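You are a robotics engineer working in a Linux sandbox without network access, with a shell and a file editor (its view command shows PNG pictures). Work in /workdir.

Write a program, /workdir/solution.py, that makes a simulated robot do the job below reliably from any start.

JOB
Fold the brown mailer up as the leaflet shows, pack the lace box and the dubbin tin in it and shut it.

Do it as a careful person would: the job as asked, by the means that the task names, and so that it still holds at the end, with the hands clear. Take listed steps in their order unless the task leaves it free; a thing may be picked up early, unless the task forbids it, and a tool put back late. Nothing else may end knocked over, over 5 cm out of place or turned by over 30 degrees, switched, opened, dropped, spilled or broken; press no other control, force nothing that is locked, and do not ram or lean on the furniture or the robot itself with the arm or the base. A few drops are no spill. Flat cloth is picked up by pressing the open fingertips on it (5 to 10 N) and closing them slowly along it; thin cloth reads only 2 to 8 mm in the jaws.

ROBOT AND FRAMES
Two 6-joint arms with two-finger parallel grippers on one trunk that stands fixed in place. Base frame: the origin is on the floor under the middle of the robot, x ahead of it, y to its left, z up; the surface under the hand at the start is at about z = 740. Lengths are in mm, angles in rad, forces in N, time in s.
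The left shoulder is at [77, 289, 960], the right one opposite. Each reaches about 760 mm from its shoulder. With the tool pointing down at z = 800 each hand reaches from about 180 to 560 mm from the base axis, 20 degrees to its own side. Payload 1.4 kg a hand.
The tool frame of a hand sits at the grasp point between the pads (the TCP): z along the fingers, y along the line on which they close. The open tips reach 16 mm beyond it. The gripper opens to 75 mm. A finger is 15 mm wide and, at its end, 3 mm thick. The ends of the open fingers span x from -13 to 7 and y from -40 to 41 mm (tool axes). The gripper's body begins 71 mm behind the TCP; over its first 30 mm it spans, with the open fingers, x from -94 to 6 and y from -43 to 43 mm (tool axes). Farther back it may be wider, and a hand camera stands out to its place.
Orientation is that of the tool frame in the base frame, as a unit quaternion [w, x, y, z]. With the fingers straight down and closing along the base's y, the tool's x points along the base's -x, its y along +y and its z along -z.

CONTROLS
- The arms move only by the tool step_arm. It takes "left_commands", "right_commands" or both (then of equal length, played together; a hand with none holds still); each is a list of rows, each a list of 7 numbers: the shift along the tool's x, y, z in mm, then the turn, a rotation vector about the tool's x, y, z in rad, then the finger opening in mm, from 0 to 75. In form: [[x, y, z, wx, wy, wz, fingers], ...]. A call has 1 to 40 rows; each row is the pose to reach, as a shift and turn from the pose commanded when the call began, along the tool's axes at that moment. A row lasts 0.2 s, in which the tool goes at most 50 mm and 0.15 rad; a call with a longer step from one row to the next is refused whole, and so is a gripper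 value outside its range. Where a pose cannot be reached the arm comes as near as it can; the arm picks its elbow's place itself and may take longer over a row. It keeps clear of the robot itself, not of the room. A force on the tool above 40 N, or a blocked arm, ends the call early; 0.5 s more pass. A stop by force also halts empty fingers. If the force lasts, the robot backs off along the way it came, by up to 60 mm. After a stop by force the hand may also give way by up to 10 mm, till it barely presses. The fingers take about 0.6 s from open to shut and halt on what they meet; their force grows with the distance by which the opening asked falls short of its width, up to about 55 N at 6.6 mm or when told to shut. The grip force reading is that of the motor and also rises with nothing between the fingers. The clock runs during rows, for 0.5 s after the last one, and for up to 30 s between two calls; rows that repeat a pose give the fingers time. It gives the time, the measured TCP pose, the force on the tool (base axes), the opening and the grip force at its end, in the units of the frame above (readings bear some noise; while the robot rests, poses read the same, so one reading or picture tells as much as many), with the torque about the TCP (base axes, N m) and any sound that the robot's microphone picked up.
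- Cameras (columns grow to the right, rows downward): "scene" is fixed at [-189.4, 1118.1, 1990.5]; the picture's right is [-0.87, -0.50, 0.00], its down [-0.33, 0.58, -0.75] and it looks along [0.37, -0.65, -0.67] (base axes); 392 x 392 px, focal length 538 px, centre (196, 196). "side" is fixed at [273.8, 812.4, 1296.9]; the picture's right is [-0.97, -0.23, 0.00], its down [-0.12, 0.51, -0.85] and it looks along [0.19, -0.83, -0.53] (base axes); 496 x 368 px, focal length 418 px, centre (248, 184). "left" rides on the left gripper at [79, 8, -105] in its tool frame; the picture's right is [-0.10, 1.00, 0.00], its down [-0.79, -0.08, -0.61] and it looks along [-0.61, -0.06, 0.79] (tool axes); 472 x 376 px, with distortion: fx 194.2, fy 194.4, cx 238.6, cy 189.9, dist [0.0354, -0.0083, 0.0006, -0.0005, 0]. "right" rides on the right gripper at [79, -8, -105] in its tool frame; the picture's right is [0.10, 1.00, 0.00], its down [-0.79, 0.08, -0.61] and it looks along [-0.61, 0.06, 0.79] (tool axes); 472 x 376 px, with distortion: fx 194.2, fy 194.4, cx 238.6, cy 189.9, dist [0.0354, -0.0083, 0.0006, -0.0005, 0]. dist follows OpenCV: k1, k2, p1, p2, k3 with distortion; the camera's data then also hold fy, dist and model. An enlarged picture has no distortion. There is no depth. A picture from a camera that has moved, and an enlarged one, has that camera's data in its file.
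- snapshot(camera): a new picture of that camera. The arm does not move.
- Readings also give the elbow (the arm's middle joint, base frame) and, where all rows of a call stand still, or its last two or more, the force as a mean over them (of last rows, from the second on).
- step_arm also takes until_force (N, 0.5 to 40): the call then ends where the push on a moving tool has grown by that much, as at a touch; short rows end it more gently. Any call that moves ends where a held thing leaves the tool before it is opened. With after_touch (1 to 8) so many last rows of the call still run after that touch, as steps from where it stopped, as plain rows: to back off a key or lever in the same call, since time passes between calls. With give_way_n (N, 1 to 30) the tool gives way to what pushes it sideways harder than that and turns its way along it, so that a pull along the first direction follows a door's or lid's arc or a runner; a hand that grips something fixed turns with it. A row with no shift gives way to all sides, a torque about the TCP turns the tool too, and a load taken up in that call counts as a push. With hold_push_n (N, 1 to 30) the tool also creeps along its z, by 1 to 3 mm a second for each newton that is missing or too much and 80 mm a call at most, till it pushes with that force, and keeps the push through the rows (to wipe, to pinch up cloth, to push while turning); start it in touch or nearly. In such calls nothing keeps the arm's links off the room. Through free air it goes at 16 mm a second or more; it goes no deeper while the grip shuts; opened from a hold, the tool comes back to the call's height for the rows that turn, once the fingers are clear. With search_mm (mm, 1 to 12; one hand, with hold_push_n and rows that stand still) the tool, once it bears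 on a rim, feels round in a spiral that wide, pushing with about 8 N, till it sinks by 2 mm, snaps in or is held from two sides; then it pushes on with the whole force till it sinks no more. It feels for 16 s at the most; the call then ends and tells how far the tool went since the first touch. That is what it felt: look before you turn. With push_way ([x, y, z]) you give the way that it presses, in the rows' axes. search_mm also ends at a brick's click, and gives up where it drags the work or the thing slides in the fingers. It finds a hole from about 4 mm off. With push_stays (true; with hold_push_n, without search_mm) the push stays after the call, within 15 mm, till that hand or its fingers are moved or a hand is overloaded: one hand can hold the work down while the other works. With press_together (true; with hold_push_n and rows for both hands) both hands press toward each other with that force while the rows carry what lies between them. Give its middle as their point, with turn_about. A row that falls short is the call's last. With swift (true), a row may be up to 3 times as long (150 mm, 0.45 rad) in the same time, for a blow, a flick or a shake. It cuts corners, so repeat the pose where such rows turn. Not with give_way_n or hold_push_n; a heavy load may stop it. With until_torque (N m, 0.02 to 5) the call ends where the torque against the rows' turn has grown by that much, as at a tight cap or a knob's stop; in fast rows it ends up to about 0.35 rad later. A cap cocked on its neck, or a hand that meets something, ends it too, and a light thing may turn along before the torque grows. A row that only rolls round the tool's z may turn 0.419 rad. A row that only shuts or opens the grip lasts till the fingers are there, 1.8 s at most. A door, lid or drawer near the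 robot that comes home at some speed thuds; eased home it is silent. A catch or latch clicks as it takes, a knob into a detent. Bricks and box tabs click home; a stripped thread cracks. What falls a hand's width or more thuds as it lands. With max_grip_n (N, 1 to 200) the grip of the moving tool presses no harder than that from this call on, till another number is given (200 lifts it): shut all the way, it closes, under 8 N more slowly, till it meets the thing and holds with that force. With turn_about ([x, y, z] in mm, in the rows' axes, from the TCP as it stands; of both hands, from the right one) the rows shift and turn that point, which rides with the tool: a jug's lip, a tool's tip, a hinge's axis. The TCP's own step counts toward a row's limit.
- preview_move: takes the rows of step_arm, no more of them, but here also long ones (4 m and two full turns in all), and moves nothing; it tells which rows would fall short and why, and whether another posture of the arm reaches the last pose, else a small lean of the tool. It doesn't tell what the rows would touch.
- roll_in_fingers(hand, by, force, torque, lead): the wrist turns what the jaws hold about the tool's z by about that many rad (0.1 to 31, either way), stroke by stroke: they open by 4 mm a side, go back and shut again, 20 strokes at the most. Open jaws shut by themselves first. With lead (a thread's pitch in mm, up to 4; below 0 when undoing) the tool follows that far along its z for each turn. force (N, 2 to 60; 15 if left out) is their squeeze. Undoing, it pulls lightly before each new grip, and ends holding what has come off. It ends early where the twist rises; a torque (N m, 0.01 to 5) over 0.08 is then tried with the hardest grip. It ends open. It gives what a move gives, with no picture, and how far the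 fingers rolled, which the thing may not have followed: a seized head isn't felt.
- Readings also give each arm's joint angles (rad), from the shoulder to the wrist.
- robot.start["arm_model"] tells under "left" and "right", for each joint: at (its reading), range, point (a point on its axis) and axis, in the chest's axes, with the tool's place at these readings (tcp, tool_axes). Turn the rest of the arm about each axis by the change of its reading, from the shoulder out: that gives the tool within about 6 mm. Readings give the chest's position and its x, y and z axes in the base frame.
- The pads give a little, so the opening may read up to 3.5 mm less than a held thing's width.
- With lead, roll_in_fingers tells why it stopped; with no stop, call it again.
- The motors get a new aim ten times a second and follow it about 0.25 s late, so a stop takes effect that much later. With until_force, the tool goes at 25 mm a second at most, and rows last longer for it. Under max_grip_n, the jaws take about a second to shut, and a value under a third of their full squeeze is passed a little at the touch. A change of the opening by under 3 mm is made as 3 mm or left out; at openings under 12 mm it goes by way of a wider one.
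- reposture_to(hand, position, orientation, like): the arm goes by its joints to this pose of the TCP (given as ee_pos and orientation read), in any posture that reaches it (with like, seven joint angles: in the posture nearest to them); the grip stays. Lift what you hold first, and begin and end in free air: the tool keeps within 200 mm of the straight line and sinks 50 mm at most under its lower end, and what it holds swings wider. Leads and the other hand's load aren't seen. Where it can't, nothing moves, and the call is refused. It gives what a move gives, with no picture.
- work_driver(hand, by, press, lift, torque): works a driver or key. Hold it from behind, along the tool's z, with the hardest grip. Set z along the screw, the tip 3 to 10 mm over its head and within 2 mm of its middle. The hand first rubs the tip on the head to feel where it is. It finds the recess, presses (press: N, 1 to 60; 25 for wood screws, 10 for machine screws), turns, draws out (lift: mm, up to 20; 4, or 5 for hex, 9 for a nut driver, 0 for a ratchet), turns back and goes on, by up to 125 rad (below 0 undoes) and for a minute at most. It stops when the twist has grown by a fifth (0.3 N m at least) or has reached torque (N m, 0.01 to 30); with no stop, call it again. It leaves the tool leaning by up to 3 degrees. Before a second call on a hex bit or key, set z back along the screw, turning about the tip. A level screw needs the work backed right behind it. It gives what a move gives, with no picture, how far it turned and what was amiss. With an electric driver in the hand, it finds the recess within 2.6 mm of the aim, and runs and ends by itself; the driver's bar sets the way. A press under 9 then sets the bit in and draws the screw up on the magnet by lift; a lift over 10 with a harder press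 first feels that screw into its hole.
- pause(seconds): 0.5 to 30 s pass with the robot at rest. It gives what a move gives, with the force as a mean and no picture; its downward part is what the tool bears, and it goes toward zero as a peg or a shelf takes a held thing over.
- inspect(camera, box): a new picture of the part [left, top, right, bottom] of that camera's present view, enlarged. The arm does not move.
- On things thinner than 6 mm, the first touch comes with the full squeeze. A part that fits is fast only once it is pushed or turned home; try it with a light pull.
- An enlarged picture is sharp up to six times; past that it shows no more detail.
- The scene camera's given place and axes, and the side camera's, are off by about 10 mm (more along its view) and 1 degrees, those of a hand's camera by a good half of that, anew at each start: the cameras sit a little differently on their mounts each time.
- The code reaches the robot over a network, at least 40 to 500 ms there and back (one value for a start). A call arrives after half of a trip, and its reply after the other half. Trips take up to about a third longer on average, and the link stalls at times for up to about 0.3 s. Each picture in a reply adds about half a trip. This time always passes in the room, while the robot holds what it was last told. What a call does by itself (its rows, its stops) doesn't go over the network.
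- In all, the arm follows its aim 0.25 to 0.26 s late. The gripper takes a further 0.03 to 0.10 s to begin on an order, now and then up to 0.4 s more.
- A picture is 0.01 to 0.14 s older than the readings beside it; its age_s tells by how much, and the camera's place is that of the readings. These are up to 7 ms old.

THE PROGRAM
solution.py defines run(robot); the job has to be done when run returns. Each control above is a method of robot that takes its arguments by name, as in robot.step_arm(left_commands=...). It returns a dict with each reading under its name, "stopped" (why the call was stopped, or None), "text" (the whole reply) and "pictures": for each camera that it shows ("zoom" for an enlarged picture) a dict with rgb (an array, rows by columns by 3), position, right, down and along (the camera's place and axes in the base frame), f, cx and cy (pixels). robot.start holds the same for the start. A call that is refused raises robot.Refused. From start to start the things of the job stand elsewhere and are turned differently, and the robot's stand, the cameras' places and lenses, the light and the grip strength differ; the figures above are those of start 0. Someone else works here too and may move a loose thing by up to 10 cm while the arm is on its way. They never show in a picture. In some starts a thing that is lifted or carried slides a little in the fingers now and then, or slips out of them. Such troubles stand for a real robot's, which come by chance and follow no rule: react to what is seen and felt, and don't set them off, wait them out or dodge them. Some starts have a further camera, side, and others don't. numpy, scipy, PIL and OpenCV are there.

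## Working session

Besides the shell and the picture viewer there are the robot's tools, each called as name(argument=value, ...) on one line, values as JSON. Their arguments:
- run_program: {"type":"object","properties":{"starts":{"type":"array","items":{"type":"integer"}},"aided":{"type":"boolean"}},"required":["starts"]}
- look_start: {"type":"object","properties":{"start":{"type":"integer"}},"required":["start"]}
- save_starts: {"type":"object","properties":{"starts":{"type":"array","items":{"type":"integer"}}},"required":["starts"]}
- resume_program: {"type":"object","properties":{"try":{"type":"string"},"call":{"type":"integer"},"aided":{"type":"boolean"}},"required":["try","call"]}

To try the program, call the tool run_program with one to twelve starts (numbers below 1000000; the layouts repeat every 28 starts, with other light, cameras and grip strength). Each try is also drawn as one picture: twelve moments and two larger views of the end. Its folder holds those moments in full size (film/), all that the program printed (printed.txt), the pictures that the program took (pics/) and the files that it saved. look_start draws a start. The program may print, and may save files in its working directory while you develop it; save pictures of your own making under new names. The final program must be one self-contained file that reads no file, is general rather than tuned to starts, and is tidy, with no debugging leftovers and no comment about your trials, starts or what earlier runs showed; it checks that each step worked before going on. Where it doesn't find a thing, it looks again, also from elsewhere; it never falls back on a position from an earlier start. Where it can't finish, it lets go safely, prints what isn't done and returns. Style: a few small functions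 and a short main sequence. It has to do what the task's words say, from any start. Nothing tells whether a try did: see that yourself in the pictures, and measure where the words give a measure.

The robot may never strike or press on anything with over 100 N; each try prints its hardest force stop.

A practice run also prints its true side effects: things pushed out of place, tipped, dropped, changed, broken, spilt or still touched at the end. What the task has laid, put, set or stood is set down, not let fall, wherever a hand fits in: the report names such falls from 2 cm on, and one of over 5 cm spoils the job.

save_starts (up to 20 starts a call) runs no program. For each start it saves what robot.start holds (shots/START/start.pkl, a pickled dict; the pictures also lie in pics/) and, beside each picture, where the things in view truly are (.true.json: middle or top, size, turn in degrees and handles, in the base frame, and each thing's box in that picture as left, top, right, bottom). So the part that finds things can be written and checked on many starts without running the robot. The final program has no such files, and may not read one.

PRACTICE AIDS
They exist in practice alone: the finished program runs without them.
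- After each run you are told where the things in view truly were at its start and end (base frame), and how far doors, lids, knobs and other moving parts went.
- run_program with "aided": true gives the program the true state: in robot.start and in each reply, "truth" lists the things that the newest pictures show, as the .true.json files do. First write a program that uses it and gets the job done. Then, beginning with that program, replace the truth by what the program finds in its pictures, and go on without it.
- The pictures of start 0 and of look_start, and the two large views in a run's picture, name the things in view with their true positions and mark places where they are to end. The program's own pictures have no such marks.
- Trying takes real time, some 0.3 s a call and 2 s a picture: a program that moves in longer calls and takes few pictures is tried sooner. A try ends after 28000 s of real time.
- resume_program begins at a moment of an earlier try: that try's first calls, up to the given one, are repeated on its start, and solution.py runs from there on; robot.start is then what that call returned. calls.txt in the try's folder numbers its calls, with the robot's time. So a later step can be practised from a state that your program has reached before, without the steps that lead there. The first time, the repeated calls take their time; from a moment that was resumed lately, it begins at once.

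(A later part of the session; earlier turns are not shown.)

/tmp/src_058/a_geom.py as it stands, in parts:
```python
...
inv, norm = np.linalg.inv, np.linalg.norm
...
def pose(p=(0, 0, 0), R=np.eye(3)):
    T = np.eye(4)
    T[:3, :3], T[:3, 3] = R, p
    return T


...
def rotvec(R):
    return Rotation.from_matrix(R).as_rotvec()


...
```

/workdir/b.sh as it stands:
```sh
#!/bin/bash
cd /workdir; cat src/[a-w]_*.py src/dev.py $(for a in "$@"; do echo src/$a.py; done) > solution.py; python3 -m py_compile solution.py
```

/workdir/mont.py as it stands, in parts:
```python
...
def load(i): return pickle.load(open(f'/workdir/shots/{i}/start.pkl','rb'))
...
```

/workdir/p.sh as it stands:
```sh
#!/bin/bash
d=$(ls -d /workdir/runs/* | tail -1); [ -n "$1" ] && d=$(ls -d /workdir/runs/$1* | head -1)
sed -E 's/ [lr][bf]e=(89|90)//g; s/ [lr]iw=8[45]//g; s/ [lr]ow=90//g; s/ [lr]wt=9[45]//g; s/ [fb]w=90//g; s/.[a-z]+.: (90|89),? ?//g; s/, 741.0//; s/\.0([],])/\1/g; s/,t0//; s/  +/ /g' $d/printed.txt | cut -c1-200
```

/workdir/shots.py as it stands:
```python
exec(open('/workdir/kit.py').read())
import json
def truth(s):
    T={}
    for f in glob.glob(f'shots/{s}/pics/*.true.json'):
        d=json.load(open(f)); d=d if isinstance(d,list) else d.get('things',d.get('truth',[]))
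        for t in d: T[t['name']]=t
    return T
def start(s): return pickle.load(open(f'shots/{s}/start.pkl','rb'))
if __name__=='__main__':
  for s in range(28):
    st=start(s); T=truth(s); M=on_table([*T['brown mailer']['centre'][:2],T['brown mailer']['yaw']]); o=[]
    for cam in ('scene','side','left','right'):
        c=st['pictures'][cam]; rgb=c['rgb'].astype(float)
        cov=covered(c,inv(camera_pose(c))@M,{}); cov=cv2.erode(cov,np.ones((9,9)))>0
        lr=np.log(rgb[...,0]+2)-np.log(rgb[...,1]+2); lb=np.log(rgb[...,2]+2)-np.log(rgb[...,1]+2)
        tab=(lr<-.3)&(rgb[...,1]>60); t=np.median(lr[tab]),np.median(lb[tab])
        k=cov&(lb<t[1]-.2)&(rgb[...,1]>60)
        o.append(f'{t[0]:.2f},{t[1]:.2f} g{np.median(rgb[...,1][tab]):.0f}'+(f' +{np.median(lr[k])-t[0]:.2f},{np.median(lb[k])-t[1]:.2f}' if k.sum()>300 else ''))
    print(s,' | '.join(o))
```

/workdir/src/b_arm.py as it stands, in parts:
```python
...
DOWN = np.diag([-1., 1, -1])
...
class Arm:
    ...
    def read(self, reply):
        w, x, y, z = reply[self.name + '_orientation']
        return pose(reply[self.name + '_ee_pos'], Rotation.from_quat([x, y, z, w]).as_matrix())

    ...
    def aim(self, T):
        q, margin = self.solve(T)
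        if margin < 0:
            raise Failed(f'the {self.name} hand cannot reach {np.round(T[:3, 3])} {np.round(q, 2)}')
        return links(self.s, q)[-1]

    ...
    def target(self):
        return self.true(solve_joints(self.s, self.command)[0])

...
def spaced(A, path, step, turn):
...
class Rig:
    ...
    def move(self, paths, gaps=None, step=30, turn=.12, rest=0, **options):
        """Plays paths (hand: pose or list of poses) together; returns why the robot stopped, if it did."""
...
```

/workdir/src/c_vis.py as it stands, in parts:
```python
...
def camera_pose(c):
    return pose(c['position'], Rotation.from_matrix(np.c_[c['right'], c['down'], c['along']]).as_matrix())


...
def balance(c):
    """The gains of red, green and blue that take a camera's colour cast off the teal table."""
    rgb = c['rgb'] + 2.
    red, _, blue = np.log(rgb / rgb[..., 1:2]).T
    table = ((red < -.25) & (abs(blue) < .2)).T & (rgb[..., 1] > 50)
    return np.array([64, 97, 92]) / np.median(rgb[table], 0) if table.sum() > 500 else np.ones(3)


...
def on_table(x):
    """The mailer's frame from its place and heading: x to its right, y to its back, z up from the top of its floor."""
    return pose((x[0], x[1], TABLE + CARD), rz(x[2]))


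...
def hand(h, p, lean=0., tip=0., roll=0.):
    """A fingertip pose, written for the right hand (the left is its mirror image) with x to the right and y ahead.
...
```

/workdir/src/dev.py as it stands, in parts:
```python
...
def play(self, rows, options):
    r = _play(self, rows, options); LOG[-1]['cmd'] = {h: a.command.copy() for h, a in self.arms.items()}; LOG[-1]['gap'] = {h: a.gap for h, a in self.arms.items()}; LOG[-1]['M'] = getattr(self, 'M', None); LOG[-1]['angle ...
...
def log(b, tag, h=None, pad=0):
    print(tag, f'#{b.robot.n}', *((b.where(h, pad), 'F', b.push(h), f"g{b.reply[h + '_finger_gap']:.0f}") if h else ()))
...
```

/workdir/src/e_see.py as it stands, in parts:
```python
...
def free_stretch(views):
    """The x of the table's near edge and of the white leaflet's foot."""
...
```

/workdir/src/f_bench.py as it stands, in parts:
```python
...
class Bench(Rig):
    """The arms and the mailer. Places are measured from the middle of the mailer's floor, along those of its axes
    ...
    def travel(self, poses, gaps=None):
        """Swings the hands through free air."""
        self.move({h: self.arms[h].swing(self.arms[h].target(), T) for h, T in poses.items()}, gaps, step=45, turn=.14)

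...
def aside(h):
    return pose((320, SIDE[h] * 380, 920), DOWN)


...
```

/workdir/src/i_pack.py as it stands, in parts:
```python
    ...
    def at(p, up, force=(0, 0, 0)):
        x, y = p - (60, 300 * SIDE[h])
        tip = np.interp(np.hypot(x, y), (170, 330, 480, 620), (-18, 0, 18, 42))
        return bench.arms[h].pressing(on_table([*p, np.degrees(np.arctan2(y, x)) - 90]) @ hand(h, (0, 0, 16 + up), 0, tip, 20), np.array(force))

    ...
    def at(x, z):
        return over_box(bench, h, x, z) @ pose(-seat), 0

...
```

```bash
cd /workdir; ./p.sh 062_start2 | cut -c1-150 | grep -v "^jaw\|^lead\|ear half\|ear off\|^ arc\|^press\|^grip\|nudge " | head -90
```

```text
== make_room 0 0 cpu 1
 blank 0.84 [448. 76.] -92.0
 bearings 8 7 [448.2 73.4] -94.49963801137774 [0.7 0.5 0.7 0.8 0.8 0.8 0.7 0.9 0.6 0.6 0.5 0.9 0.8 0.5 0.6]
pick [ 349.7 -232.5] (array([ 352.8, -230.3]), 167) lac[356, -232, 748],-14 inM[308.2 -69.4 5. ] dub[345, 272, 749],-42,t0 inM[-192.9 -124.3 6. ] #40 
pick [338.5 275.7] (array([340.2, 276.6]), 0) lac[364, -457, 748],-1 inM[531.7 -41.8 5. ] dub[345, 272, 749],-42,t0 inM[-192.9 -124.3 6. ] #54 M[452, 
 blank 0.90 [448. 76.] -96.00000000000001
lay [ -76.8 -113.8] 94 far 768.0 near 260.0 #67
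 blank 0.82 [372. -56.] -96.00000000000001
lay [-0.5 16.3] 96 far 768.0 near 260.0 #72
 blank 0.84 [388. -52.] -20.0
lay [-16.6 10.6] 21 far 768.0 near 260.0 #78
 blank 0.83 [388. -48.] -20.0
lay [-18.2 7.7] 19 far 768.0 near 260.0 #83
 blank 0.82 [372. -36.] -20.0
lay [-3.1 -3. ] 19 far 768.0 near 260.0 #88
 blank 0.79 [364. -36.] 0.0
lay [ 6.1 -2.4] -0 far 768.0 near 260.0 #93
 bearings 8 8 [365.5 -35.8] 0.6924950808080624 [0.5 0.6 0.7 1.7 1.2 0.7 0.6 0.9 0.3 0.5 0.6 0.7 0.6 0.5 0.4 1. ]
== raise_front_and_back 128 261 cpu 14
 seen #151 [365.5 -36.1] 0.2 s=32.2 {'f': 8} | true M[369, -40],0 fw=11
 seen #158 [365.5 -36.1] 0.3 s=33.0 {'f': 12} | true M[369, -40],0 fw=13
 seen #182 [363.6 -30.7] 0.7 s=3.8 {'t': 9} | true M[366, -35, 742],0 fw=13 tf=13
pass 1 #197 [ 3.8 -2.5 180.2] F [-1.4 0.7 -0.9] g0
under #199 [114. -0.3 17.8] F [ 0.2 0.7 -0.8] g0
overfold 8 #211 [12. -3. 21.2] F [-12.1 -0. -18.3] g0 M[364, -42],0 bw=156 fw=13 l=-62 lbe=-61 rbe=-61 tf=10
held #224 [23.6 -8.3 4.9] F [ 0.3 0.6 -21.2] g0
overfold 5 #235 [ 16.8 -27. 17. ] F [-9.1 0.5 -8.2] g0 M[364, -41],0 bw=87 fw=159 l=-33 lbe=-33 lfe=-72 rbe=-33 rfe=-72
 seen #240 [355.2 -41. ] 0.9 s=2.3 {'l': -39, 'f': 97} | true M[364, -41],0 bw=87 fw=95 l=-33 lbe=-33 lfe=-40 rbe=-33 rfe=-40 tf=10
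pinched #243 [-61.4 -34.6 38.7] F [-0.2 -0.6 -0.9] g2
 seen #249 [376.5 -5.9] -89.0 s=0.8 {'b': 86, 'l': -37, 'f': 112} | true M[383, -9],-90 lbe=-33 lfe=-40 rbe=-33 rfe=-40 row=1
== turn_ears_in 249 485 cpu 17
-1 ear #263 [ 58.3 -36.8 16.8] F [-0.5 -0.1 -0.6] g0 M[383, -9],-90 bw=85 fw=86 l=-33 lbe=-33 lfe=154 rbe=-33 rfe=-40 row=1
1 ear #268 [57.9 35.8 17.4] F [-1.5 0.4 -0.6] g0 M[383, -9],-90 bw=80 fw=85 l=-33 lbe=147 rbe=-33 rfe=-40 row=1
-1 ear #284 [ 59.3 -36. 17.6] F [-1. 0.8 -1. ] g0 M[383, -9],-90 bw=80 fw=86 l=-33 lbe=85 rbe=-33 rfe=152
1 ear #289 [57.8 36.1 19.1] F [-0.5 0.9 -0. ] g0 M[383, -10],-90 bw=78 fw=86 l=-33 lbe=85 rbe=145 rfe=88
== lock_sides 290 591 cpu 17
 seen #299 [376.6 1.7] -88.2 s=2.5 {'ri': 15} | true M[384, -1],-90 bw=78 fw=86 l=-33 lbe=85 rbe=84 rfe=88 riw=9 row=1 rwt=4
nudged #303 [171.3 -90.4 108.3] F [-0. -0.1 1.4] g0 M[384, -1],-90 bw=78 l=-33 lbe=85 rbe=84 rfe=88 riw=9 row=1 rwt=4
nudged #307 [190.3 134.4 135.4] F [ 0.8 1.9 -0. ] g0 M[384, -1],-90 bw=89 l=-28 lbe=85 rbe=84 rfe=88 rlw=2 row=1
side up #312 [127.2 -9.6 87.5] F [-1.3 1. 0.2] g40 M[384, -1],-90 bw=86 l=-28 lbe=85 rbe=86 rfe=88 riw=16 rlw=1 row=66 rwt=11
pinched #328 [ 95.7 -11. 17.6] F [-0.2 0.2 11.8] g9
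 # 329 right hand out of reach, approached as far as the arm can: row 8 (row 8: the arm would meet the other arm; short by 5.0 mm and 0.017 rad)
 # 338 heard: click, click
side 2 clicks #343 [147.3 5.4 126.2] F [0.3 1.4 1.7] g0 M[384, -5],-90 bw=88 fw=88 l=-28 lbe=85 rlw=1
 seen #348 [378. -1.7] -89.5 s=0.7 {'l': -33} | true M[384, -5],-90 lbe=85 rlw=1
 seen #370 [379.3 -10.8] -89.4 s=2.5 {'li': 14} | true M[385, -17],-90 bw=88 fw=88 lbe=84 liw=10 lwt=3
side up #375 [126.5 -10.4 87. ] F [-0.4 0.7 1.4] g40 M[386, -20],-90 bw=88 fw=88 lbe=87 liw=16 low=64 lwt=10
pinched #394 [ 95.2 -11.2 17.7] F [0.1 0.2 6.6] g8
 # 397 heard: click, click
side 2 clicks #407 [150.4 -0.4 116.5] F [-0.1 -0.2 0.5] g0 M[386, -14],-90 bw=89 fw=89
 seen #412 [380.6 -9.6] -89.6 s=0.8 {'l': -31} | true M[386, -14],-90 rlw=1
== crease_lid 412 798 cpu 20
pinched #441 [ 55.8 81.4 113.1] F [-0.1 0.8 0.3] g15 M[387, -15],-91 bw=91 fw=89 l=-28 llw=159 tf=10
wing off #444 [189.5 77.3 127.5] F [-0.7 -2. 1.2] g48 M[387, -15],-91 bw=91 fw=89 llw=90
 seen #448 [381.4 -11.9] -90.5 s=0.8 {'l': -27, 'lw': 92, 'rw': 0, 't': 20} | true M[387, -15],-91 llw=90 rlw=1
pinched #474 [ 54.4 84.9 125.1] F [0.3 3.2 1.1] g15 M[387, -15],-91 l=-25 rlw=161 tf=10
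wing off #477 [187.5 82.7 138.7] F [-0.1 0.4 -0.2] g48 M[387, -15],-91 rlw=94
folded #482 [ 60.2 102.4 167.9] F [-2.4 3.1 -3.2] g3 M[388, -15],-90 bw=86 l=-37 rlw=94 tf=106
tuck off #486 [141.9 80.6 231.7] F [ 0.4 0. -0.4] g40 M[388, -15],-90 bw=89
 seen #490 [382. -9.7] -89.6 s=0.6 {'l': -29, 'lw': 94, 'rw': 98, 't': 51} | true M[388, -15],-90 llw=90 rlw=94
== pack_both 490 931 cpu 22
pick [ 361.6 -456. ] (array([ 360.1, -456.6]), 179) lac[364, -457, 748],-1 inM[442. -24. 5.] dub[387, 450, 749],-42,t0 inM[-465. -1. 6.] #494 M[388, -
 seen #504 [385. -12.1] -89.4 s=5.7 {} | true M[388, -15],-90 llw=90 rlw=94
seat [0.6 0. 0. ] False lac[372, -225, 837],90,t5 inM[210. -16. 94.] dub[387, 450, 749],-42 inM[-465. -1. 6.] #504 [207.8 -15.8 89. ] F [-0.4 -0.6 0.6
 seen #506 [385.5 -9.6] -89.8 s=0.8 {} | true M[388, -15],-90 bw=89 l=-30 llw=90 rlw=94 tf=60
 seen #519 [384.8 -9.4] -89.7 s=0.8 {} | true M[388, -15],-90 bw=89 l=-30 llw=90 rlw=94 tf=60
packed [25.5 4. 0. ] lac[390, -41, 751],89 inM[26. 2. 8.] dub[387, 450, 749],-42,t0 inM[-465. -1. 6.] #519
pick [379.5 458.1] (array([376.4, 455.6]), 0) lac[390, -41, 751],89 inM[26. 2. 8.] dub[387, 450, 749],-42,t0 inM[-465. -1. 6.] #524 M[388, -15],-90,t0
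 seen #530 [388. -12.9] -85.2 s=3.8 {} | true M[388, -15],-90 llw=90 rlw=94
seat [-4.6 -0. 0. ] False lac[390, -41, 751],89 inM[26. 2. 8.] dub[369, 199, 832],-162,t2 inM[-214. -19. 89.] #530 [218.7 -6.2 81.5] F [ 0.3 -0.1 1.1]
 seen #532 [385.6 -10.8] -89.5 s=0.9 {} | true M[388, -15],-90 bw=89 l=-30 llw=90 tf=60
 seen #545 [384.8 -12.2] -89.5 s=1.0 {} | true M[388, -15],-90 bw=89 l=-30 llw=90 rlw=94 tf=60
packed [-48.5 3.6 0. ] lac[390, -41, 751],89 inM[26. 2. 8.] dub[390, 39, 752],-162,t0 inM[-54. 2. 9.] #545
== shut 546 1019 cpu 24
 seen #549 [383.3 -10.2] -89.7 s=0.7 {'l': -31, 'lw': 91, 'rw': 94, 't': 51} | true M[388, -15],-90 llw=90 rlw=94
lid -20 #564 [ 48.4 101.6 160.7] F [ 0.6 -3.6 -0.1] g0
lid 0 #565 [ 48.8 71.2 166.3] F [-0.3 -2.9 -0.5] g0
lid 15 #566 [ 49. 47.5 164.5] F [-0.4 -3.1 0.8] g0
lid 30 #567 [ 48.5 26.1 157. ] F [-0.2 -2.8 -0. ] g0
lid 45 #568 [ 46.9 6.3 144.1] F [-0.8 -2.5 -1. ] g0
lid 60 #569 [ 45.7 -9.3 126.1] F [ 0. 0.6 -1.5] g0
let go #571 [128.6 26.7 167.4] F [-0.2 0.3 0.4] g0 M[388, -15],-90 bw=91 l=18 llw=90 rlw=94 tf=60
turned #584 [-35.1 -14.2 106.8] F [-0.8 1.5 -1.8] g43 M[388, -15],-90 bw=91 l=60 llw=90 rlw=94 tf=92
off #590 [-21.1 -55.6 156.7] F [ 0.7 -0.1 1. ] g70 M[388, -15],-90 bw=91 l=49 llw=90 rlw=94 tf=59
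 seen #594 [381.1 -11. ] -89.9 s=0.8 {'l': 53} | true M[388, -15],-90 llw=90 rlw=94
END 594 1092 lac[390, -41, 751],89 inM[26. 2. 8.] dub[390, 39, 752],-162,t0 inM[-54. 2. 9.]
```

```bash
cd /workdir && ./p.sh 062_start16 | cut -c1-190 | head -12; ./p.sh 062_start3 | cut -c1-190 | head -36
```

```text
== make_room 0 0 cpu 1
 blank 0.51 [296. -88.] -59.99999999999999
 bearings 8 8 [284.1 -45.9] -62.67718132418249 [ 0.4 0.5 14.9 0.6 0.6 0.5 0.4 0.7 0.4 0.4 0.8 0.6 0.4 0.7 0.7 1. ]
pick [ 245.9 -402.4] (array([ 248.9, -402.4]), 71) lac[230, -415, 748],70 inM[ 300.2 -196.5 5. ] dub[419, 413, 749],-59,t0 inM[-361.1 336.3 6. ] #50 M[275, -59],-64,t0 
 # 51 right hand out of reach, approached as far as the arm can: row 3 (row 3: the arm would meet the robot's body; short by 9.0 mm and 0.0 rad)
 # 52 right hand out of reach, approached as far as the arm can: row 1 (row 1: the arm would meet the robot's body; short by 6.0 mm and 0.0 rad)
lead lag[ -1.8 -0.1 -14. ] #53 [ 301.2 -194.1 44. ] F [-0.7 0.6 -0.3] g75
 # 54 right hand out of reach, approached as far as the arm can: row 1 (row 1: the arm would meet the robot's body; short by 6.0 mm and 0.0 rad)
lead lag[ -3. -0.7 -14. ] #56 [ 300.6 -194.6 43.7] F [-0.4 -0.1 0.1] g75
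pick [ 248.9 -402.4] (array([ 249.3, -402.3]), 71) lac[230, -415, 748],70 inM[ 300.2 -196.5 5. ] dub[419, 413, 749],-59,t0 inM[-361.1 336.3 6. ] #61 M[275, -59],-64,t0 
lead lag[ -3.3 -0.8 -14. ] #64 [ 300.5 -194.2 68.8] F [ 0.4 -0.9 -0.9] g75
lead lag[ -4.7 -2.2 -14. ] #67 [ 300.3 -193.7 44.9] F [ 0. -0.1 0.1] g75
== make_room 0 0 cpu 1
 blank 0.78 [392. 244.] -164.0
 bearings 8 8 [393.7 237.1] -164.07488338710553 [0.4 0.3 0.3 0.5 0.4 0.7 0.6 0.6 0.3 0.6 0.3 0.8 0.8 1. 0.3 0.8]
pick [ 401.1 -210. ] (array([ 403.3, -206.4]), 145) lac[410, -202, 748],-34 inM[113.9 427.4 5. ] dub[405, 451, 749],77,t0 inM[ -72.2 -198.6 6. ] #42 M[394, 240],-163,t0 
lead lag[0. 0. 0.] #43 [ 429. -113.9 25.9] F [-0.2 2.1 -0. ] g75
lead lag[0. 0. 0.] #44 [ 429.9 -111.8 2.3] F [-0.4 -0.2 -0. ] g75
 blank 0.85 [396. 236.] -164.0
lay [-148.8 -277.1] 164 far 568.0 near 156.0 #57
 # 59 left hand out of reach, approached as far as the arm can: row 36 (row 36: the arm would meet the other arm; short by 11.0 mm and 0.035 rad)
 # 60 left hand out of reach, approached as far as the arm can: row 2 (row 2: the arm would meet the other arm; short by 16.0 mm and 0.0 rad)
 blank 0.73 [324. -12.] 168.0
lay [ -5.8 -26. ] -170 far 568.0 near 156.0 #63
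STOP 65 stopped in row 6 (left hand): the force on the tool passed its limit at 41 N (the readings are from after the stop); the commanded pose is now the measured one
 blank 0.73 [320. -24.] 168.0
lay [ -7.1 -18.7] -167 far 568.0 near 156.0 #68
 # 70 right hand out of reach, approached as far as the arm can: row 25 (row 25: the arm would meet the robot's body; short by 11.0 mm and 0.0 rad)
 blank 0.63 [324. -40.] 156.0
lay [-5.3 1.4] -158 far 568.0 near 156.0 #73
STOP 74 stopped in row 7 (left hand): the force on the tool passed its limit at 40 N (the readings are from after the stop); the commanded pose is now the measured one
 # 75 right hand out of reach, approached as far as the arm can: row 23 (row 23: the arm would meet the robot's body; short by 11.0 mm and 0.0 rad)
 blank 0.61 [316. -72.] 152.0
lay [ 0.9 30.9] -153 far 568.0 near 156.0 #78
STOP 80 stopped in row 2 (right hand): the force on the tool passed its limit at 54 N (the readings are from after the stop); the commanded pose is now the measured one
 blank 0.59 [ 300. -120.] 144.0
lay [16. 80.4] -146 far 568.0 near 156.0 #83
 blank 0.72 [316. -44.] 160.0
lay [-2.7 3.9] -160 far 568.0 near 156.0 #88
 # 90 right hand out of reach, approached as far as the arm can: row 22 (row 22: the arm would meet the robot's body; short by 11.0 mm and 0.0 rad)
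 blank 0.60 [316. -72.] 152.0
lay [ 0. 28.9] -153 far 568.0 near 156.0 #93
STOP 94 stopped in row 7 (left hand): the force on the tool passed its limit at 40 N (the readings are from after the stop); the commanded pose is now the measured one
 # 95 right hand out of reach, approached as far as the arm can: row 21 (row 21: the arm would meet the robot's body; short by 11.0 mm and 0.0 rad)
 blank 0.57 [ 304. -104.] 148.0
lay [10.2 62.4] -149 far 568.0 near 156.0 #98
STOP 100 stopped in row 3 (right hand): the force on the tool passed its limit at 45 N (the readings are from after the stop); the commanded pose is now the measured one
 blank 0.63 [ 304. -100.] 148.0
```

View /workdir/runs/062_start3/film.png

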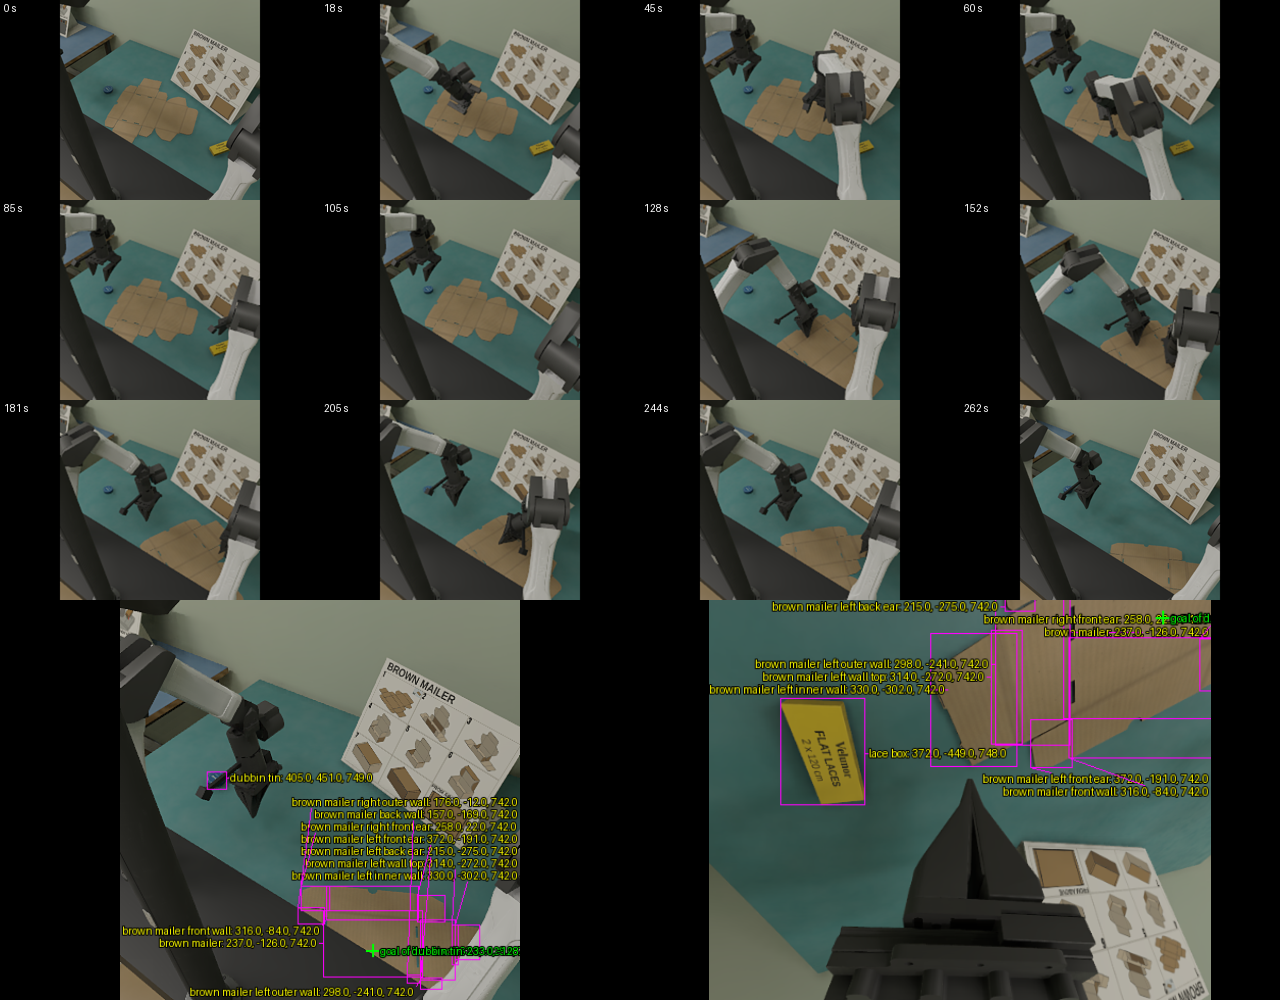

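```bash
cd /workdir && cat clear.py && python3 - <<'EOF'
import pickle
d=pickle.load(open('runs/062_start2/log.pkl','rb'))
e=[e for e in d['log'] if e['n']==329][0]; print(e['r'])
EOF
grep -n "329\|33[0-9]" runs/062_start2/calls.txt | head -5; ./p.sh 062_start2 | grep -A14 "^pinched #328"
```

```text
"""Offline clearance model (dev only). Exec'd after solution.py's definitions."""
from scipy.spatial import cKDTree
def _box(lo, hi, st=8):
    g = np.stack(np.meshgrid(*[np.linspace(a, b, max(2, int((b - a) / st) + 1)) for a, b in zip(lo, hi)]), -1).reshape(-1, 3)
    return g[((g == lo) | (g == hi)).any(1)]
def _cyl(a, b, r, st=10):
    a, b = np.array(a, float), np.array(b, float); d = (b - a) / norm(b - a); u = np.cross(d, [.3, .5, .81]); u /= norm(u); v = np.cross(d, u)
    th = np.linspace(0, 2 * np.pi, max(6, int(6.3 * r / st)), endpoint=False); ring = np.outer(np.cos(th), u) + np.outer(np.sin(th), v)
    return np.vstack([a + (b - a) * t + r * ring for t in np.linspace(0, 1, int(norm(b - a) / st) + 2)] + [e + r * .5 * ring for e in (a, b)])
def _finger():
    P = []
    for z in np.r_[0:12:2, 12:86:4]:
        t = np.interp(z, [0, 27, 68, 85], [2.6, 7, 24, 5]); x0 = np.interp(z, [0, 3, 50, 75], [-4, -8, -49, -94])
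        for x in np.linspace(x0, 6 if z else 4, max(3, int((6 - x0) / 5))): P += [(x, 0, -z), (x, t, -z)]
    return np.array(P)
FING = _finger()
BODY = np.vstack([_box((-94, -43, -105), (6, 43, -85)), _cyl((-44, 0, -105), (-44, 0, -213), 30), _box((-92, -20, -150), (-70, 20, -108))])
CAM = np.vstack([_cyl((-16, 0, -138), (80, 0, -135), 6), _cyl((76, 0, -118), (104, 0, -152), 17)])
def cloud(s, q, gap):
    L = links(s, q); T = L[-1] @ TIP
    f = FING + [0, gap / 2, 0]
    return dict(finger=apply(T, np.vstack([f, f * [1, -1, 1]])), body=apply(T, BODY), cam=apply(T, CAM + [0, 8 * s, 0]),
        wrist=np.vstack([apply(L[3], _cyl((-70, 0, 74), (35, 0, 74), 32)), apply(L[3], _cyl((0, -45, 0), (0, 45, 0), 33)), _cyl(L[2][:3, 3], L[3][:3, 3], 28, 16)]))
TIPMASK = np.tile(FING[:, 2] > -13, 2)
def panel_dist(name, angles, P):
    Q = apply(inv(folded(name, angles)), P); poly = np.array(PANELS[name][3], float)
    a, b = poly, np.roll(poly, -1, 0); d = b - a; w = Q[:, None, :2] - a
    t = np.clip((w * d).sum(2) / (d * d).sum(1), 0, 1); e = norm(w - t[..., None] * d, axis=2).min(1)
    cr = d[:, 0] * w[..., 1] - d[:, 1] * w[..., 0]; inside = (cr >= -1e-6).all(1) | (cr <= 1e-6).all(1)
    return np.hypot(np.where(inside, 0, e), Q[:, 2] + 1.5) - 1.5
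def clearances(qs, gaps, M, angles):
    C = {h: cloud(SIDE[h], qs[h], gaps[h]) for h in SIDE}; out = {}
    t = {k: cKDTree(v) for k, v in C['right'].items()}
    for a, P in C['left'].items():
        for b in t: out[f'L{a}-R{b}'] = t[b].query(P, distance_upper_bound=60)[0].min()
    for h in SIDE:
        c = dict(C[h]); c['finger'] = c['finger'][~TIPMASK]
        for a, P in c.items():
            out[f'{h[0]}{a}-table'] = P[:, 2].min() - 740 + (5 if a == 'finger' else 0)
            if a != 'finger': out[f'{h[0]}{a}-platform'] = np.hypot(np.maximum(P[:, 0] - 135, 0), np.maximum(P[:, 2] - 905, 0)).min()
            if M is None: continue
            Q = apply(inv(M), P); Q = Q[Q[:, 2] < 260]
            if len(Q):
                for n in PANELS:
                    if abs(folded(n, angles) - np.eye(4)).max() > 1e-3: out[f'{h[0]}{a}-{n}'] = panel_dist(n, angles, Q).min()
    return out
def draw(qs, gaps, M, angles, file='/workdir/v/d.png'):
    im = np.full((420, 1260, 3), 255, np.uint8); I = inv(M)
    views = [lambda P: np.c_[210 + .7 * P[:, 0], 230 - .7 * P[:, 1]], lambda P: np.c_[630 + .7 * P[:, 0], 360 - .7 * P[:, 2]], lambda P: np.c_[1050 + .7 * P[:, 1], 360 - .7 * P[:, 2]]]
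    for v in views:
        for h, col in (('left', (200, 0, 0)), ('right', (0, 0, 200))):
            for P in cloud(SIDE[h], qs[h], gaps[h]).values():
                for u in v(apply(I, P)).astype(int):
                    if 0 <= u[0] < 1260 and 0 <= u[1] < 420: im[u[1], u[0]] = col
        for n in PANELS: cv2.polylines(im, [v(apply(folded(n, angles), np.c_[PANELS[n][3], np.zeros(len(PANELS[n][3]))])).astype(np.int32)], True, (0, 130, 0), 1)
    cv2.imwrite(file, im)
{'stopped': None, 'time': 662.6, 'left_ee_pos': [360.8, 10.0, 760.4], 'left_orientation': [0.117, -0.008, 0.987, -0.113], 'left_contact_force': [-1.2, 3.7, 24.0], 'left_wrist_torque': [0.12, 0.06, -0.04], 'left_finger_gap': 0.0, 'left_grip_force': 39.3, 'left_joint angles': [0.689, 0.67, 0.0, 1.874, 0.271, 1.548, 0.71], 'left_elbow': [202.1, 182.8, 1167.0], 'right_ee_pos': [365.7, -96.2, 775.7], 'right_orientation': [0.173, -0.023, 0.985, 0.014], 'right_contact_force': [-0.9, -0.5, 4.2], 'right_wrist_torque': [-0.1, -0.33, -0.18], 'right_finger_gap': 8.5, 'right_grip_force': 50.5, 'right_joint angles': [0.602, 0.504, 0.0, 2.066, 0.262, 1.735, 0.531], 'right_elbow': [182.0, -215.9, 1190.7], 'right hand out of reach, approached as far as the arm can': 'row 8 (row 8: the arm would meet the other arm; short by 5.0 mm and 0.017 rad)', "right joints allow a turn about the tool's z of": [1.571, 0.0], 'chest position': [-0.5, 0.2, 960.2], 'chest axes': [[1.0, 0.0, 0.0003], [0.0, 1.0, -0.0001], [-0.0003, 0.0001, 1.0]], 'truth': [{'name': 'brown mailer', 'centre': [384.0, -4.0, 741.0], 'size': [196.0, 118.0, 3.0], 'yaw': -90.0, 'tilt': 0, 'foot_top_z': [740.0, 743.0]}, {'name': 'lace box', 'centre': [364.0, -457.0, 748.0], 'size': [95.0, 40.0, 17.0], 'yaw': -1.0, 'tilt': 0, 'foot_top_z': [740.0, 757.0]}, {'name':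 'brown mailer inside', 'top': [388.0, -4.0, 743.0], 'size': [152.0, 91.0], 'yaw': -90.0}, {'name': 'dubbin tin', 'centre': [387.0, 450.0, 749.0], 'size': [52.0, 52.0, 18.0], 'yaw': -42.0, 'tilt': 0, 'foot_top_z': [740.0, 758.0]}, {'name': 'brown mailer right front ear', 'centre': [350.0, -99.0, 773.0], 'handles': [[371.0, -100.0, 769.0]], 'moves': 'turns', 'axis': [-0.04, 0.0, 1.0], 'pivot': [324.0, -99.0, 774.0], 'now': 89.5, 'shut_open': [90.0, 0.0]}, {'name': 'brown mailer right inner wall', 'centre': [384.0, -96.0, 775.0], 'handles': [[384.0, -96.0, 752.0]], 'moves': 'turns', 'axis': [-1.0, 0.0, 0.0], 'pivot': [384.0, -96.0, 806.0], 'now': 106.8, 'shut_open': [90.0, 0.0]}, {'name': 'brown mailer right outer wall', 'centre': [384.0, -103.0, 773.0], 'moves': 'turns', 'axis': [-1.0, 0.0, 0.0], 'pivot': [384.0, -103.0, 741.0], 'now': 89.9, 'shut_open': [90.0, 0.0]}, {'name': 'brown mailer right wall top', 'centre': [384.0, -99.0, 806.0], 'moves': 'turns', 'axis': [-1.0, 0.0, 0.0], 'pivot': [384.0, -103.0, 805.0], 'now': 73.4, 'shut_open': [90.0, 0.0]}, {'name': 'brown mailer front wall', 'centre': [324.0, -4.0, 773.0], 'moves': 'turns', 'axis': [0.0, 1.0, 0.0], 'pivot': [325.0, -4.0, 741.0], 'now': 87.9, 'shut_open': [90.0, 0.0]}, {'name': 'brown mailer right back ear', 'centre': [419.0, -99.0, 773.0], 'handles': [[398.0, -100.0, 771.0]], 'moves': 'turns', 'axis': [-0.07, 0.0, -1.0], 'pivot': [445.0, -99.0, 774.0], 'now': 89.5, 'shut_open': [90.0, 0.0]}, {'name': 'brown mailer left front ear', 'centre': [350.0, 91.0, 773.0], 'handles': [[371.0, 92.0, 769.0]], 'moves': 'turns', 'axis': [0.04, 0.0, -1.0], 'pivot': [324.0, 91.0, 774.0], 'now': 88.8, 'shut_open': [90.0, 0.0]}, {'name': 'brown mailer back wall', 'centre': [445.0, -4.0, 773.0], 'moves': 'turns', 'axis': [0.0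, -1.0, 0.0], 'pivot': [443.0, -4.0, 741.0], 'now': 86.3, 'shut_open': [90.0, 0.0]}, {'name': 'brown mailer left back ear', 'centre': [419.0, 93.0, 773.0], 'handles': [[398.0, 95.0, 771.0]], 'moves': 'turns', 'axis': [0.07, 0.0, 1.0], 'pivot': [445.0, 91.0, 774.0], 'now': 84.6, 'shut_open': [90.0, 0.0]}, {'name': 'brown mailer left outer wall', 'centre': [384.0, 126.0, 742.0], 'moves': 'turns', 'axis': [1.0, 0.0, 0.0], 'pivot': [384.0, 94.0, 741.0], 'now': 0.2, 'shut_open': [90.0, 0.0]}, {'name': 'brown mailer right lid wing', 'centre': [478.0, -114.0, 854.0], 'handles': [[484.0, -137.0, 865.0]], 'moves': 'turns', 'axis': [-0.53, 0.0, -0.85], 'pivot': [477.0, -91.0, 852.0], 'now': 1.4, 'shut_open': [90.0, 0.0]}, {'name': 'brown mailer lid', 'centre': [478.0, -4.0, 853.0], 'moves': 'turns', 'axis': [0.0, -1.0, 0.0], 'pivot': [447.0, -4.0, 804.0], 'now': -28.3, 'shut_open': [90.0, 0.0]}]}
168:168 329.3 s step_arm
169:169 330.4 s step_arm
170:170 331.6 s step_arm
171:171 332.8 s step_arm
172:172 333.9 s step_arm
pinched #328 [ 95.7 -11. 17.6] F [-0.2 0.2 11.8] g9
 # 329 right hand out of reach, approached as far as the arm can: row 8 (row 8: the arm would meet the other arm; short by 5.0 mm and 0.017 rad)
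grip 200 #329 [ 95.5 -10.5 17.5] F [-0.5 0.9 -4.2] g8
grip 26 #330 [94.9 -9.7 18.1] F [ 1.4 -0.3 -5.8] g9
grip 19 #331 [94.2 -8.2 18.5] F [ 1.9 -2.4 -5. ] g9
grip 13 #332 [93.8 -9.4 18.1] F [ 2.4 -1.8 -5.7] g9
press 0 #337 [72.2 8.1 70.9] F [-0.3 0. -0.7] g0
 # 338 heard: click, click
press 10 #338 [80.8 4. 56.1] F [ 1.1 0.2 -1.3] g0
press 20 #339 [80.5 5.2 56.4] F [ 0.3 0.4 -10.9] g0
press 25 #340 [80.6 5.8 56. ] F [ 0.7 -1.6 -13.7] g0
press 29 #341 [80. 5.3 55.4] F [ 0.5 -1.2 -18.3] g0
side 2 clicks #343 [147.3 5.4 126.2] F [0.3 1.4 1.7] g0 M[384, -5],-90 bw=88 fw=88 l=-28 lbe=85 rlw=1
 seen #348 [378. -1.7] -89.5 s=0.7 {'l': -33} | true M[384, -5],-90 lbe=85 rlw=1
 arc 18 [216.7 -17.6 14.7] [-10. 1.4 -0.2]
```

```bash
cd /workdir && cat > t2.py <<'EOF'
exec(open('/workdir/shots.py').read().split("if __name__")[0])
for s in range(28):
    T=truth(s); st=start(s); m=T['brown mailer']
    views=[]
    for k,c in st['pictures'].items():
        c=dict(c); c['rgb']=(c['rgb']*balance(c)).astype(np.float32); views.append((c,camera_pose(c)))
    print(s, m['centre'][:2], m['yaw'], 'lace',T['lace box']['centre'][:2],T['lace box']['yaw'],'tin',T['dubbin tin']['centre'][:2], free_stretch(views), [ (n,t['centre'],t.get('size'),t.get('yaw')) for n,t in T.items() if 'mailer' not in n and n not in ('lace box','dubbin tin')])
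EOF
python3 t2.py | sed 's/\.0\b//g; s/np.float64//g'
```

```text
0 [411, -49] -98 lace [647, -268] -96 tin [428, 370] ((248), (744)) []
1 [370, 117] -55 lace [363, -327] -73 tin [442, 393] ((192), (672)) []
2 [452, 69] -95 lace [356, -232] -14 tin [345, 272] ((252), (780)) []
3 [394, 240] -163 lace [410, -202] -34 tin [405, 451] ((168), (572)) []
4 [352, 96] -56 lace [472, -184] -105 tin [340, 409] ((152), (668)) []
5 [285, 86] -89 lace [510, -162] -46 tin [516, 395] ((156), (632)) []
6 [428, 200] -63 lace [443, -226] -121 tin [463, 590] ((208), (524)) []
7 [374, -22] -121 lace [360, -422] -114 tin [326, 346] ((172), (660)) []
8 [375, 101] 8 lace [238, -240] -26 tin [268, 479] ((160), (668)) []
9 [474, 91] -168 lace [351, -239] 70 tin [528, 380] ((204), (728)) []
10 [352, -7] -10 lace [373, -262] 90 tin [449, 437] ((136), (648)) []
11 [480, 35] -123 lace [475, -301] -83 tin [478, 407] ((252), (524)) []
12 [475, 191] -5 lace [338, -212] 77 tin [279, 384] ((120), (720)) []
13 [391, 108] -96 lace [450, -204] 176 tin [441, 453] ((256), (776)) []
14 [357, 102] -74 lace [367, -225] -137 tin [390, 407] ((208), (720)) []
15 [521, 51] 5 lace [547, -247] -143 tin [493, 399] ((240), (720)) []
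16 [275, -59] -64 lace [196, -397] 70 tin [419, 413] ((116), (608)) []
17 [472, -21] -54 lace [424, -321] -128 tin [582, 330] ((248), (720)) []
18 [281, 70] -92 lace [435, -204] 51 tin [317, 392] ((148), (632)) []
19 [376, 106] -72 lace [405, -188] 175 tin [395, 449] ((208), (724)) []
20 [396, 31] -67 lace [379, -369] 46 tin [540, 377] ((256), (744)) []
21 [450, 192] -120 lace [620, -231] 42 tin [350, 535] ((244), (784)) []
22 [415, 87] 64 lace [291, -228] -125 tin [401, 434] ((160), (684)) []
23 [452, 126] -122 lace [492, -250] 163 tin [461, 512] ((256), (772)) []
24 [463, 93] -37 lace [663, -252] -107 tin [417, 391] ((256), (768)) []
25 [339, 119] -92 lace [377, -214] 41 tin [567, 534] ((200), (724)) []
26 [381, 172] -103 lace [343, -178] -90 tin [571, 560] ((208), (700)) []
27 [283, 152] -101 lace [264, -181] -121 tin [347, 457] ((152), (632)) []
```

```bash
cd /workdir && cat > src/x_probe.py <<'EOF'
def main(robot, G):
    b = G['rig'] = Bench(robot); h = R; arm = b.arms[h]
    b.travel({L: aside(L), R: pose((340, -250, 900), DOWN)}, {R: 0})
    def ok(T, gap):
        path = spaced(arm.target(), [pose((0, 0, 0)) @ T], 4000, 9); C = arm.aim(T); S = inv(arm.command) @ C
        r = robot.robot.preview_move(right_commands=[np.r_[S[:3, 3], rotvec(S[:3, :3]), gap].tolist()]); return r['text']
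    print(ok(on_table([180, -200, -90]) @ hand(h, (0, 0, 0), 8, 0, 35), 0)[:700])
    out = []
    for tag, y, z, tilt, gap in (('swivel', -200, -8, (8, 0, 35), 0), ('swivel', -300, -8, (8, 0, 35), 0), ('swivel', -120, -8, (8, 0, 35), 0), ('sw-10', -200, -8, (8, -12, 35), 0), ('sw90', -200, -8, (8, 0, 90), 0), ('sw90-10', -200, -8, (8, -12, 90), 0),
                                 ('up', -400, 0, (0, 0, 0), 75), ('up', -200, 0, (0, 0, 0), 75), ('up', -400, 0, (0, 0, 70), 75), ('up', -400, 0, (0, 0, -70), 75), ('up', -400, 0, (0, 0, 110), 75), ('up-15', -400, 0, (0, -15, 70), 75),
                                 ('lean', -20, 0, (50, 0, 0), 0), ('lean', -200, 0, (50, 20, 0), 0), ('tip', -100, 0, (0, 20, 0), 0), ('tip', -100, 0, (10, 35, 0), 0)):
        lo, hi = 140, 400
        for _ in range(7):
            x = (lo + hi) / 2; T = on_table([x, y, -90]) @ hand(h, (0, 0, z), *tilt)
            try: t = ok(T, gap)
            except Failed: t = 'short IK'
            if 'short' in t: lo, why = x, t
            else: hi = x
        print(tag, y, tilt, round(hi), why[-90:].replace('\n', ' ') if 'body' not in why else 'body'); out.append((hi, y, z, tilt, gap))
    pickle.dump(out, open('probe.pkl', 'wb'))
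    T0 = on_table([300, -300, -90]) @ hand(h, (0, 0, 40), 8, 0, 35); b.travel({h: T0}); b.move({h: T0}, rest=3); print('before', (b.at(h) - T0)[:3, 3])
    C0 = arm.command.copy(); rows = [arm.aim(pose((-20 * k, 0, 0)) @ T0) for k in range(1, 9)]; t0 = b.reply['time']
    b.play({h: rows}, {}); print(b.reply['text'][:900], b.reply['time'] - t0)
    print([r[:3, 3] for r in rows], arm.read(b.reply)[:3, 3])
    r = robot.step_arm(right_commands=[[0, 0, 0, 0, 0, 0, 0]] * 4); print(r['right_ee_pos'])
    w = Rotation.from_matrix(C0[:3, :3]).as_quat(); t0 = r['time']
    r = robot.reposture_to(hand=h, position=C0[:3, 3].tolist(), orientation=[w[3], *w[:3]]); print(r['right_ee_pos'], C0[:3, 3], r['time'] - t0)
EOF
./b.sh x_probe
```

```text
(no output)
```

run_program(starts=[16], aided=true)

```text
start 16: the program ran to its end; ended at 57 s after 112 calls; force stops 0; side effects: none; picture: runs/063_start16/film.png
truly, at the start (base frame, mm): brown mailer middle [275.0, -59.0, 741.0], turned -64.0 degrees; lace box middle [196.0, -397.0, 748.0], turned 70.0 degrees; brown mailer inside top [278.0, -58.0, 743.0], turned -64.0 degrees; dubbin tin middle [419.0, 413.0, 749.0], turned -59.0 degrees; brown mailer right outer wall middle [332.0, -176.0, 741.0], turned to -0.0 degrees (shut 90.0, open 0.0); brown mailer right wall top middle [347.0, -208.0, 741.0], turned to 0.0 degrees (shut 90.0, open 0.0); brown mailer right inner wall middle [362.0, -238.0, 741.0], turned to 0.0 degrees (shut 90.0, open 0.0); brown mailer right back ear middle [408.0, -129.0, 741.0], turned to 0.0 degrees (shut 90.0, open 0.0); brown mailer right front ear middle [248.0, -207.0, 741.0], turned to -0.0 degrees (shut 90.0, open 0.0); brown mailer back wall middle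 [356.0, -20.0, 741.0], turned to -0.0 degrees (shut 90.0, open 0.0); brown mailer right lid wing middle [485.0, -80.0, 741.0], turned to 0.0 degrees (shut 90.0, open 0.0); brown mailer front wall middle [194.0, -99.0, 741.0], turned to 0.0 degrees (shut 90.0, open 0.0); brown mailer lid middle [436.0, 19.0, 741.0], turned to -0.0 degrees (shut 90.0, open 0.0); brown mailer left outer wall middle [218.0, 58.0, 741.0], turned to -0.0 degrees (shut 90.0, open 0.0); brown mailer left back ear middle [302.0, 89.0, 741.0], turned to 0.0 degrees (shut 90.0, open 0.0); brown mailer left front ear middle [142.0, 11.0, 741.0], turned to -0.0 degrees (shut 90.0, open 0.0)
truly, at the end (base frame, mm): brown mailer middle [275.0, -59.0, 741.0], turned -64.0 degrees; lace box middle [196.0, -397.0, 748.0], turned 70.0 degrees; brown mailer inside top [278.0, -58.0, 743.0], turned -64.0 degrees; dubbin tin middle [419.0, 413.0, 749.0], turned -59.0 degrees; brown mailer right inner wall middle [362.0, -238.0, 741.0], turned to 0.0 degrees (shut 90.0, open 0.0); brown mailer right wall top middle [347.0, -208.0, 741.0], turned to 0.0 degrees (shut 90.0, open 0.0); brown mailer right front ear middle [248.0, -207.0, 741.0], turned to -0.0 degrees (shut 90.0, open 0.0); brown mailer right outer wall middle [332.0, -176.0, 741.0], turned to -0.0 degrees (shut 90.0, open 0.0); brown mailer right back ear middle [408.0, -129.0, 741.0], turned to 0.0 degrees (shut 90.0, open 0.0); brown mailer front wall middle [194.0, -99.0, 741.0], turned to 0.0 degrees (shut 90.0, open 0.0); brown mailer back wall middle [356.0, -20.0, 741.0], turned to -0.0 degrees (shut 90.0, open 0.0); brown mailer right lid wing middle [485.0, -80.0, 741.0], turned to 0.0 degrees (shut 90.0, open 0.0); brown mailer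 left lid wing middle [389.0, 119.0, 741.0], turned to 0.0 degrees (shut 90.0, open 0.0); brown mailer left back ear middle [302.0, 89.0, 741.0], turned to 0.0 degrees (shut 90.0, open 0.0); brown mailer left inner wall middle [188.0, 120.0, 741.0], turned to 0.0 degrees (shut 90.0, open 0.0); brown mailer lid middle [436.0, 19.0, 741.0], turned to -0.0 degrees (shut 90.0, open 0.0)
truly, parts that move: brown mailer right outer wall turns from 90 (shut) to 0 (open) degrees: -0 at the start, -0 to -0 on the way, -0 at the end; brown mailer right wall top turns from 90 (shut) to 0 (open) degrees: 0 at the start, 0 to 0 on the way, 0 at the end; brown mailer right inner wall turns from 90 (shut) to 0 (open) degrees: 0 at the start, 0 to 0 on the way, 0 at the end; brown mailer right back ear turns from 90 (shut) to 0 (open) degrees: 0 at the start, 0 to 0 on the way, 0 at the end; brown mailer right front ear turns from 90 (shut) to 0 (open) degrees: -0 at the start, -0 to -0 on the way, -0 at the end; brown mailer back wall turns from 90 (shut) to 0 (open) degrees: -0 at the start, -0 to -0 on the way, -0 at the end; brown mailer right lid wing turns from 90 (shut) to 0 (open) degrees: 0 at the start, 0 to 0 on the way, 0 at the end; brown mailer front wall turns from 90 (shut) to 0 (open) degrees: 0 at the start, 0 to 0 on the way, 0 at the end
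right hand would fall short: row 1 (row 1: the arm would meet the robot's body; short by 9.0 mm and 0.017 rad; no clear posture reaches the last pose from here; it does with the tool turned by [-0.157, 0.209, 0.035] rad about the base axes)
swivel -200 (8, 0, 35) 240 body
swivel -300 (8, 0, 35) 240 body
swivel -120 (8, 0, 35) 240 body
sw-10 -200 (8, -12, 35) 195 body
sw90 -200 (8, 0, 90) 203 body
sw90-10 -200 (8, -12, 90) 185 body
up -400 (0, 0, 0) 172 body
up -200 (0, 0, 0) 189 body
up -400 (0, 0, 70) 197 body
up -400 (0, 0, -70) 203 body
up -400 (0, 0, 110) 400 short IK
up-15 -400 (0, -15, 70) 175 body
lean -20 (50, 0, 0) 264 body
lean -200 (50, 20, 0) 305 body
tip -100 (0, 20, 0) 305 body
tip -100 (10, 35, 0) 325 body
before [0.2 0.1 0.4]
  # 4 right hand out of reach, approached as far as the arm can: row 7 (row 7: the arm would meet the robot's body; short by 22.0 mm and 0.0 rad)
time: 53.9
left_ee_pos: [322.3, 381.2, 936.8]
left_orientation: [0.005, 0.002, 1.0, 0.004]
left_contact_force: [-0.3, -0.6, -1.0]
left_wrist_torque: [-0.03, 0.01, -0.05]
left_finger_gap: 75.0
left_grip_force: 0.0
left_joint angles: [-0.257, 0.175, 0.0, 1.806, 1.15, 1.574, -0.26]
left_elbow: [123.0, 316.9, 1219.9]
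right_ee_pos: [185.7, -302.2, 798.4]
right_orientation: [0.027, -0.299, 0.952, 0.062]
right_contact_force: [0.8, 0.7, 0.1]
right_wrist_torque: [-0.01, -0.02, -0.03]
right_finger_gap: 0.0
right_grip_force: 44.6
right_joint angles: [0.0, -0.145, 0.0, 2.752, 0.522, 1.435, -0.607]
right_elbow: [42.0, -300.0, 1221.0]
right hand out of reach, approached as far as the arm can: row 7 (row 7: the arm would meet the robot's body; short by 22.0 mm and 0.0 rad)
right joints allow a turn about the tool's z of: [0.349, 0.0]
chest position: [0.0, 0.1, 960.0]
chest axes: [[1.0, 0.0, 0.0], [0.0, 2.3999999999999986
[array([ 282.9, -302.1,  800.4]), array([ 262.8, -302.1,  800.1]), array([ 242.7, -302.1,  799.9]), array([ 222.6, -302.1,  799.8]), array([ 202.5, -302.1,  799.6]), array([ 182.4, -302.1,  799.5]), array([ 162.3, -302.1,  799.5]), array([ 142.3, -302.1,  799.4])] [ 185.7 -302.2  798.4]
[185.6, -302.2, 798.3]
[302.0, -303.6, 800.5] [ 303.  -302.1  800.6] 1.3999999999999986
```

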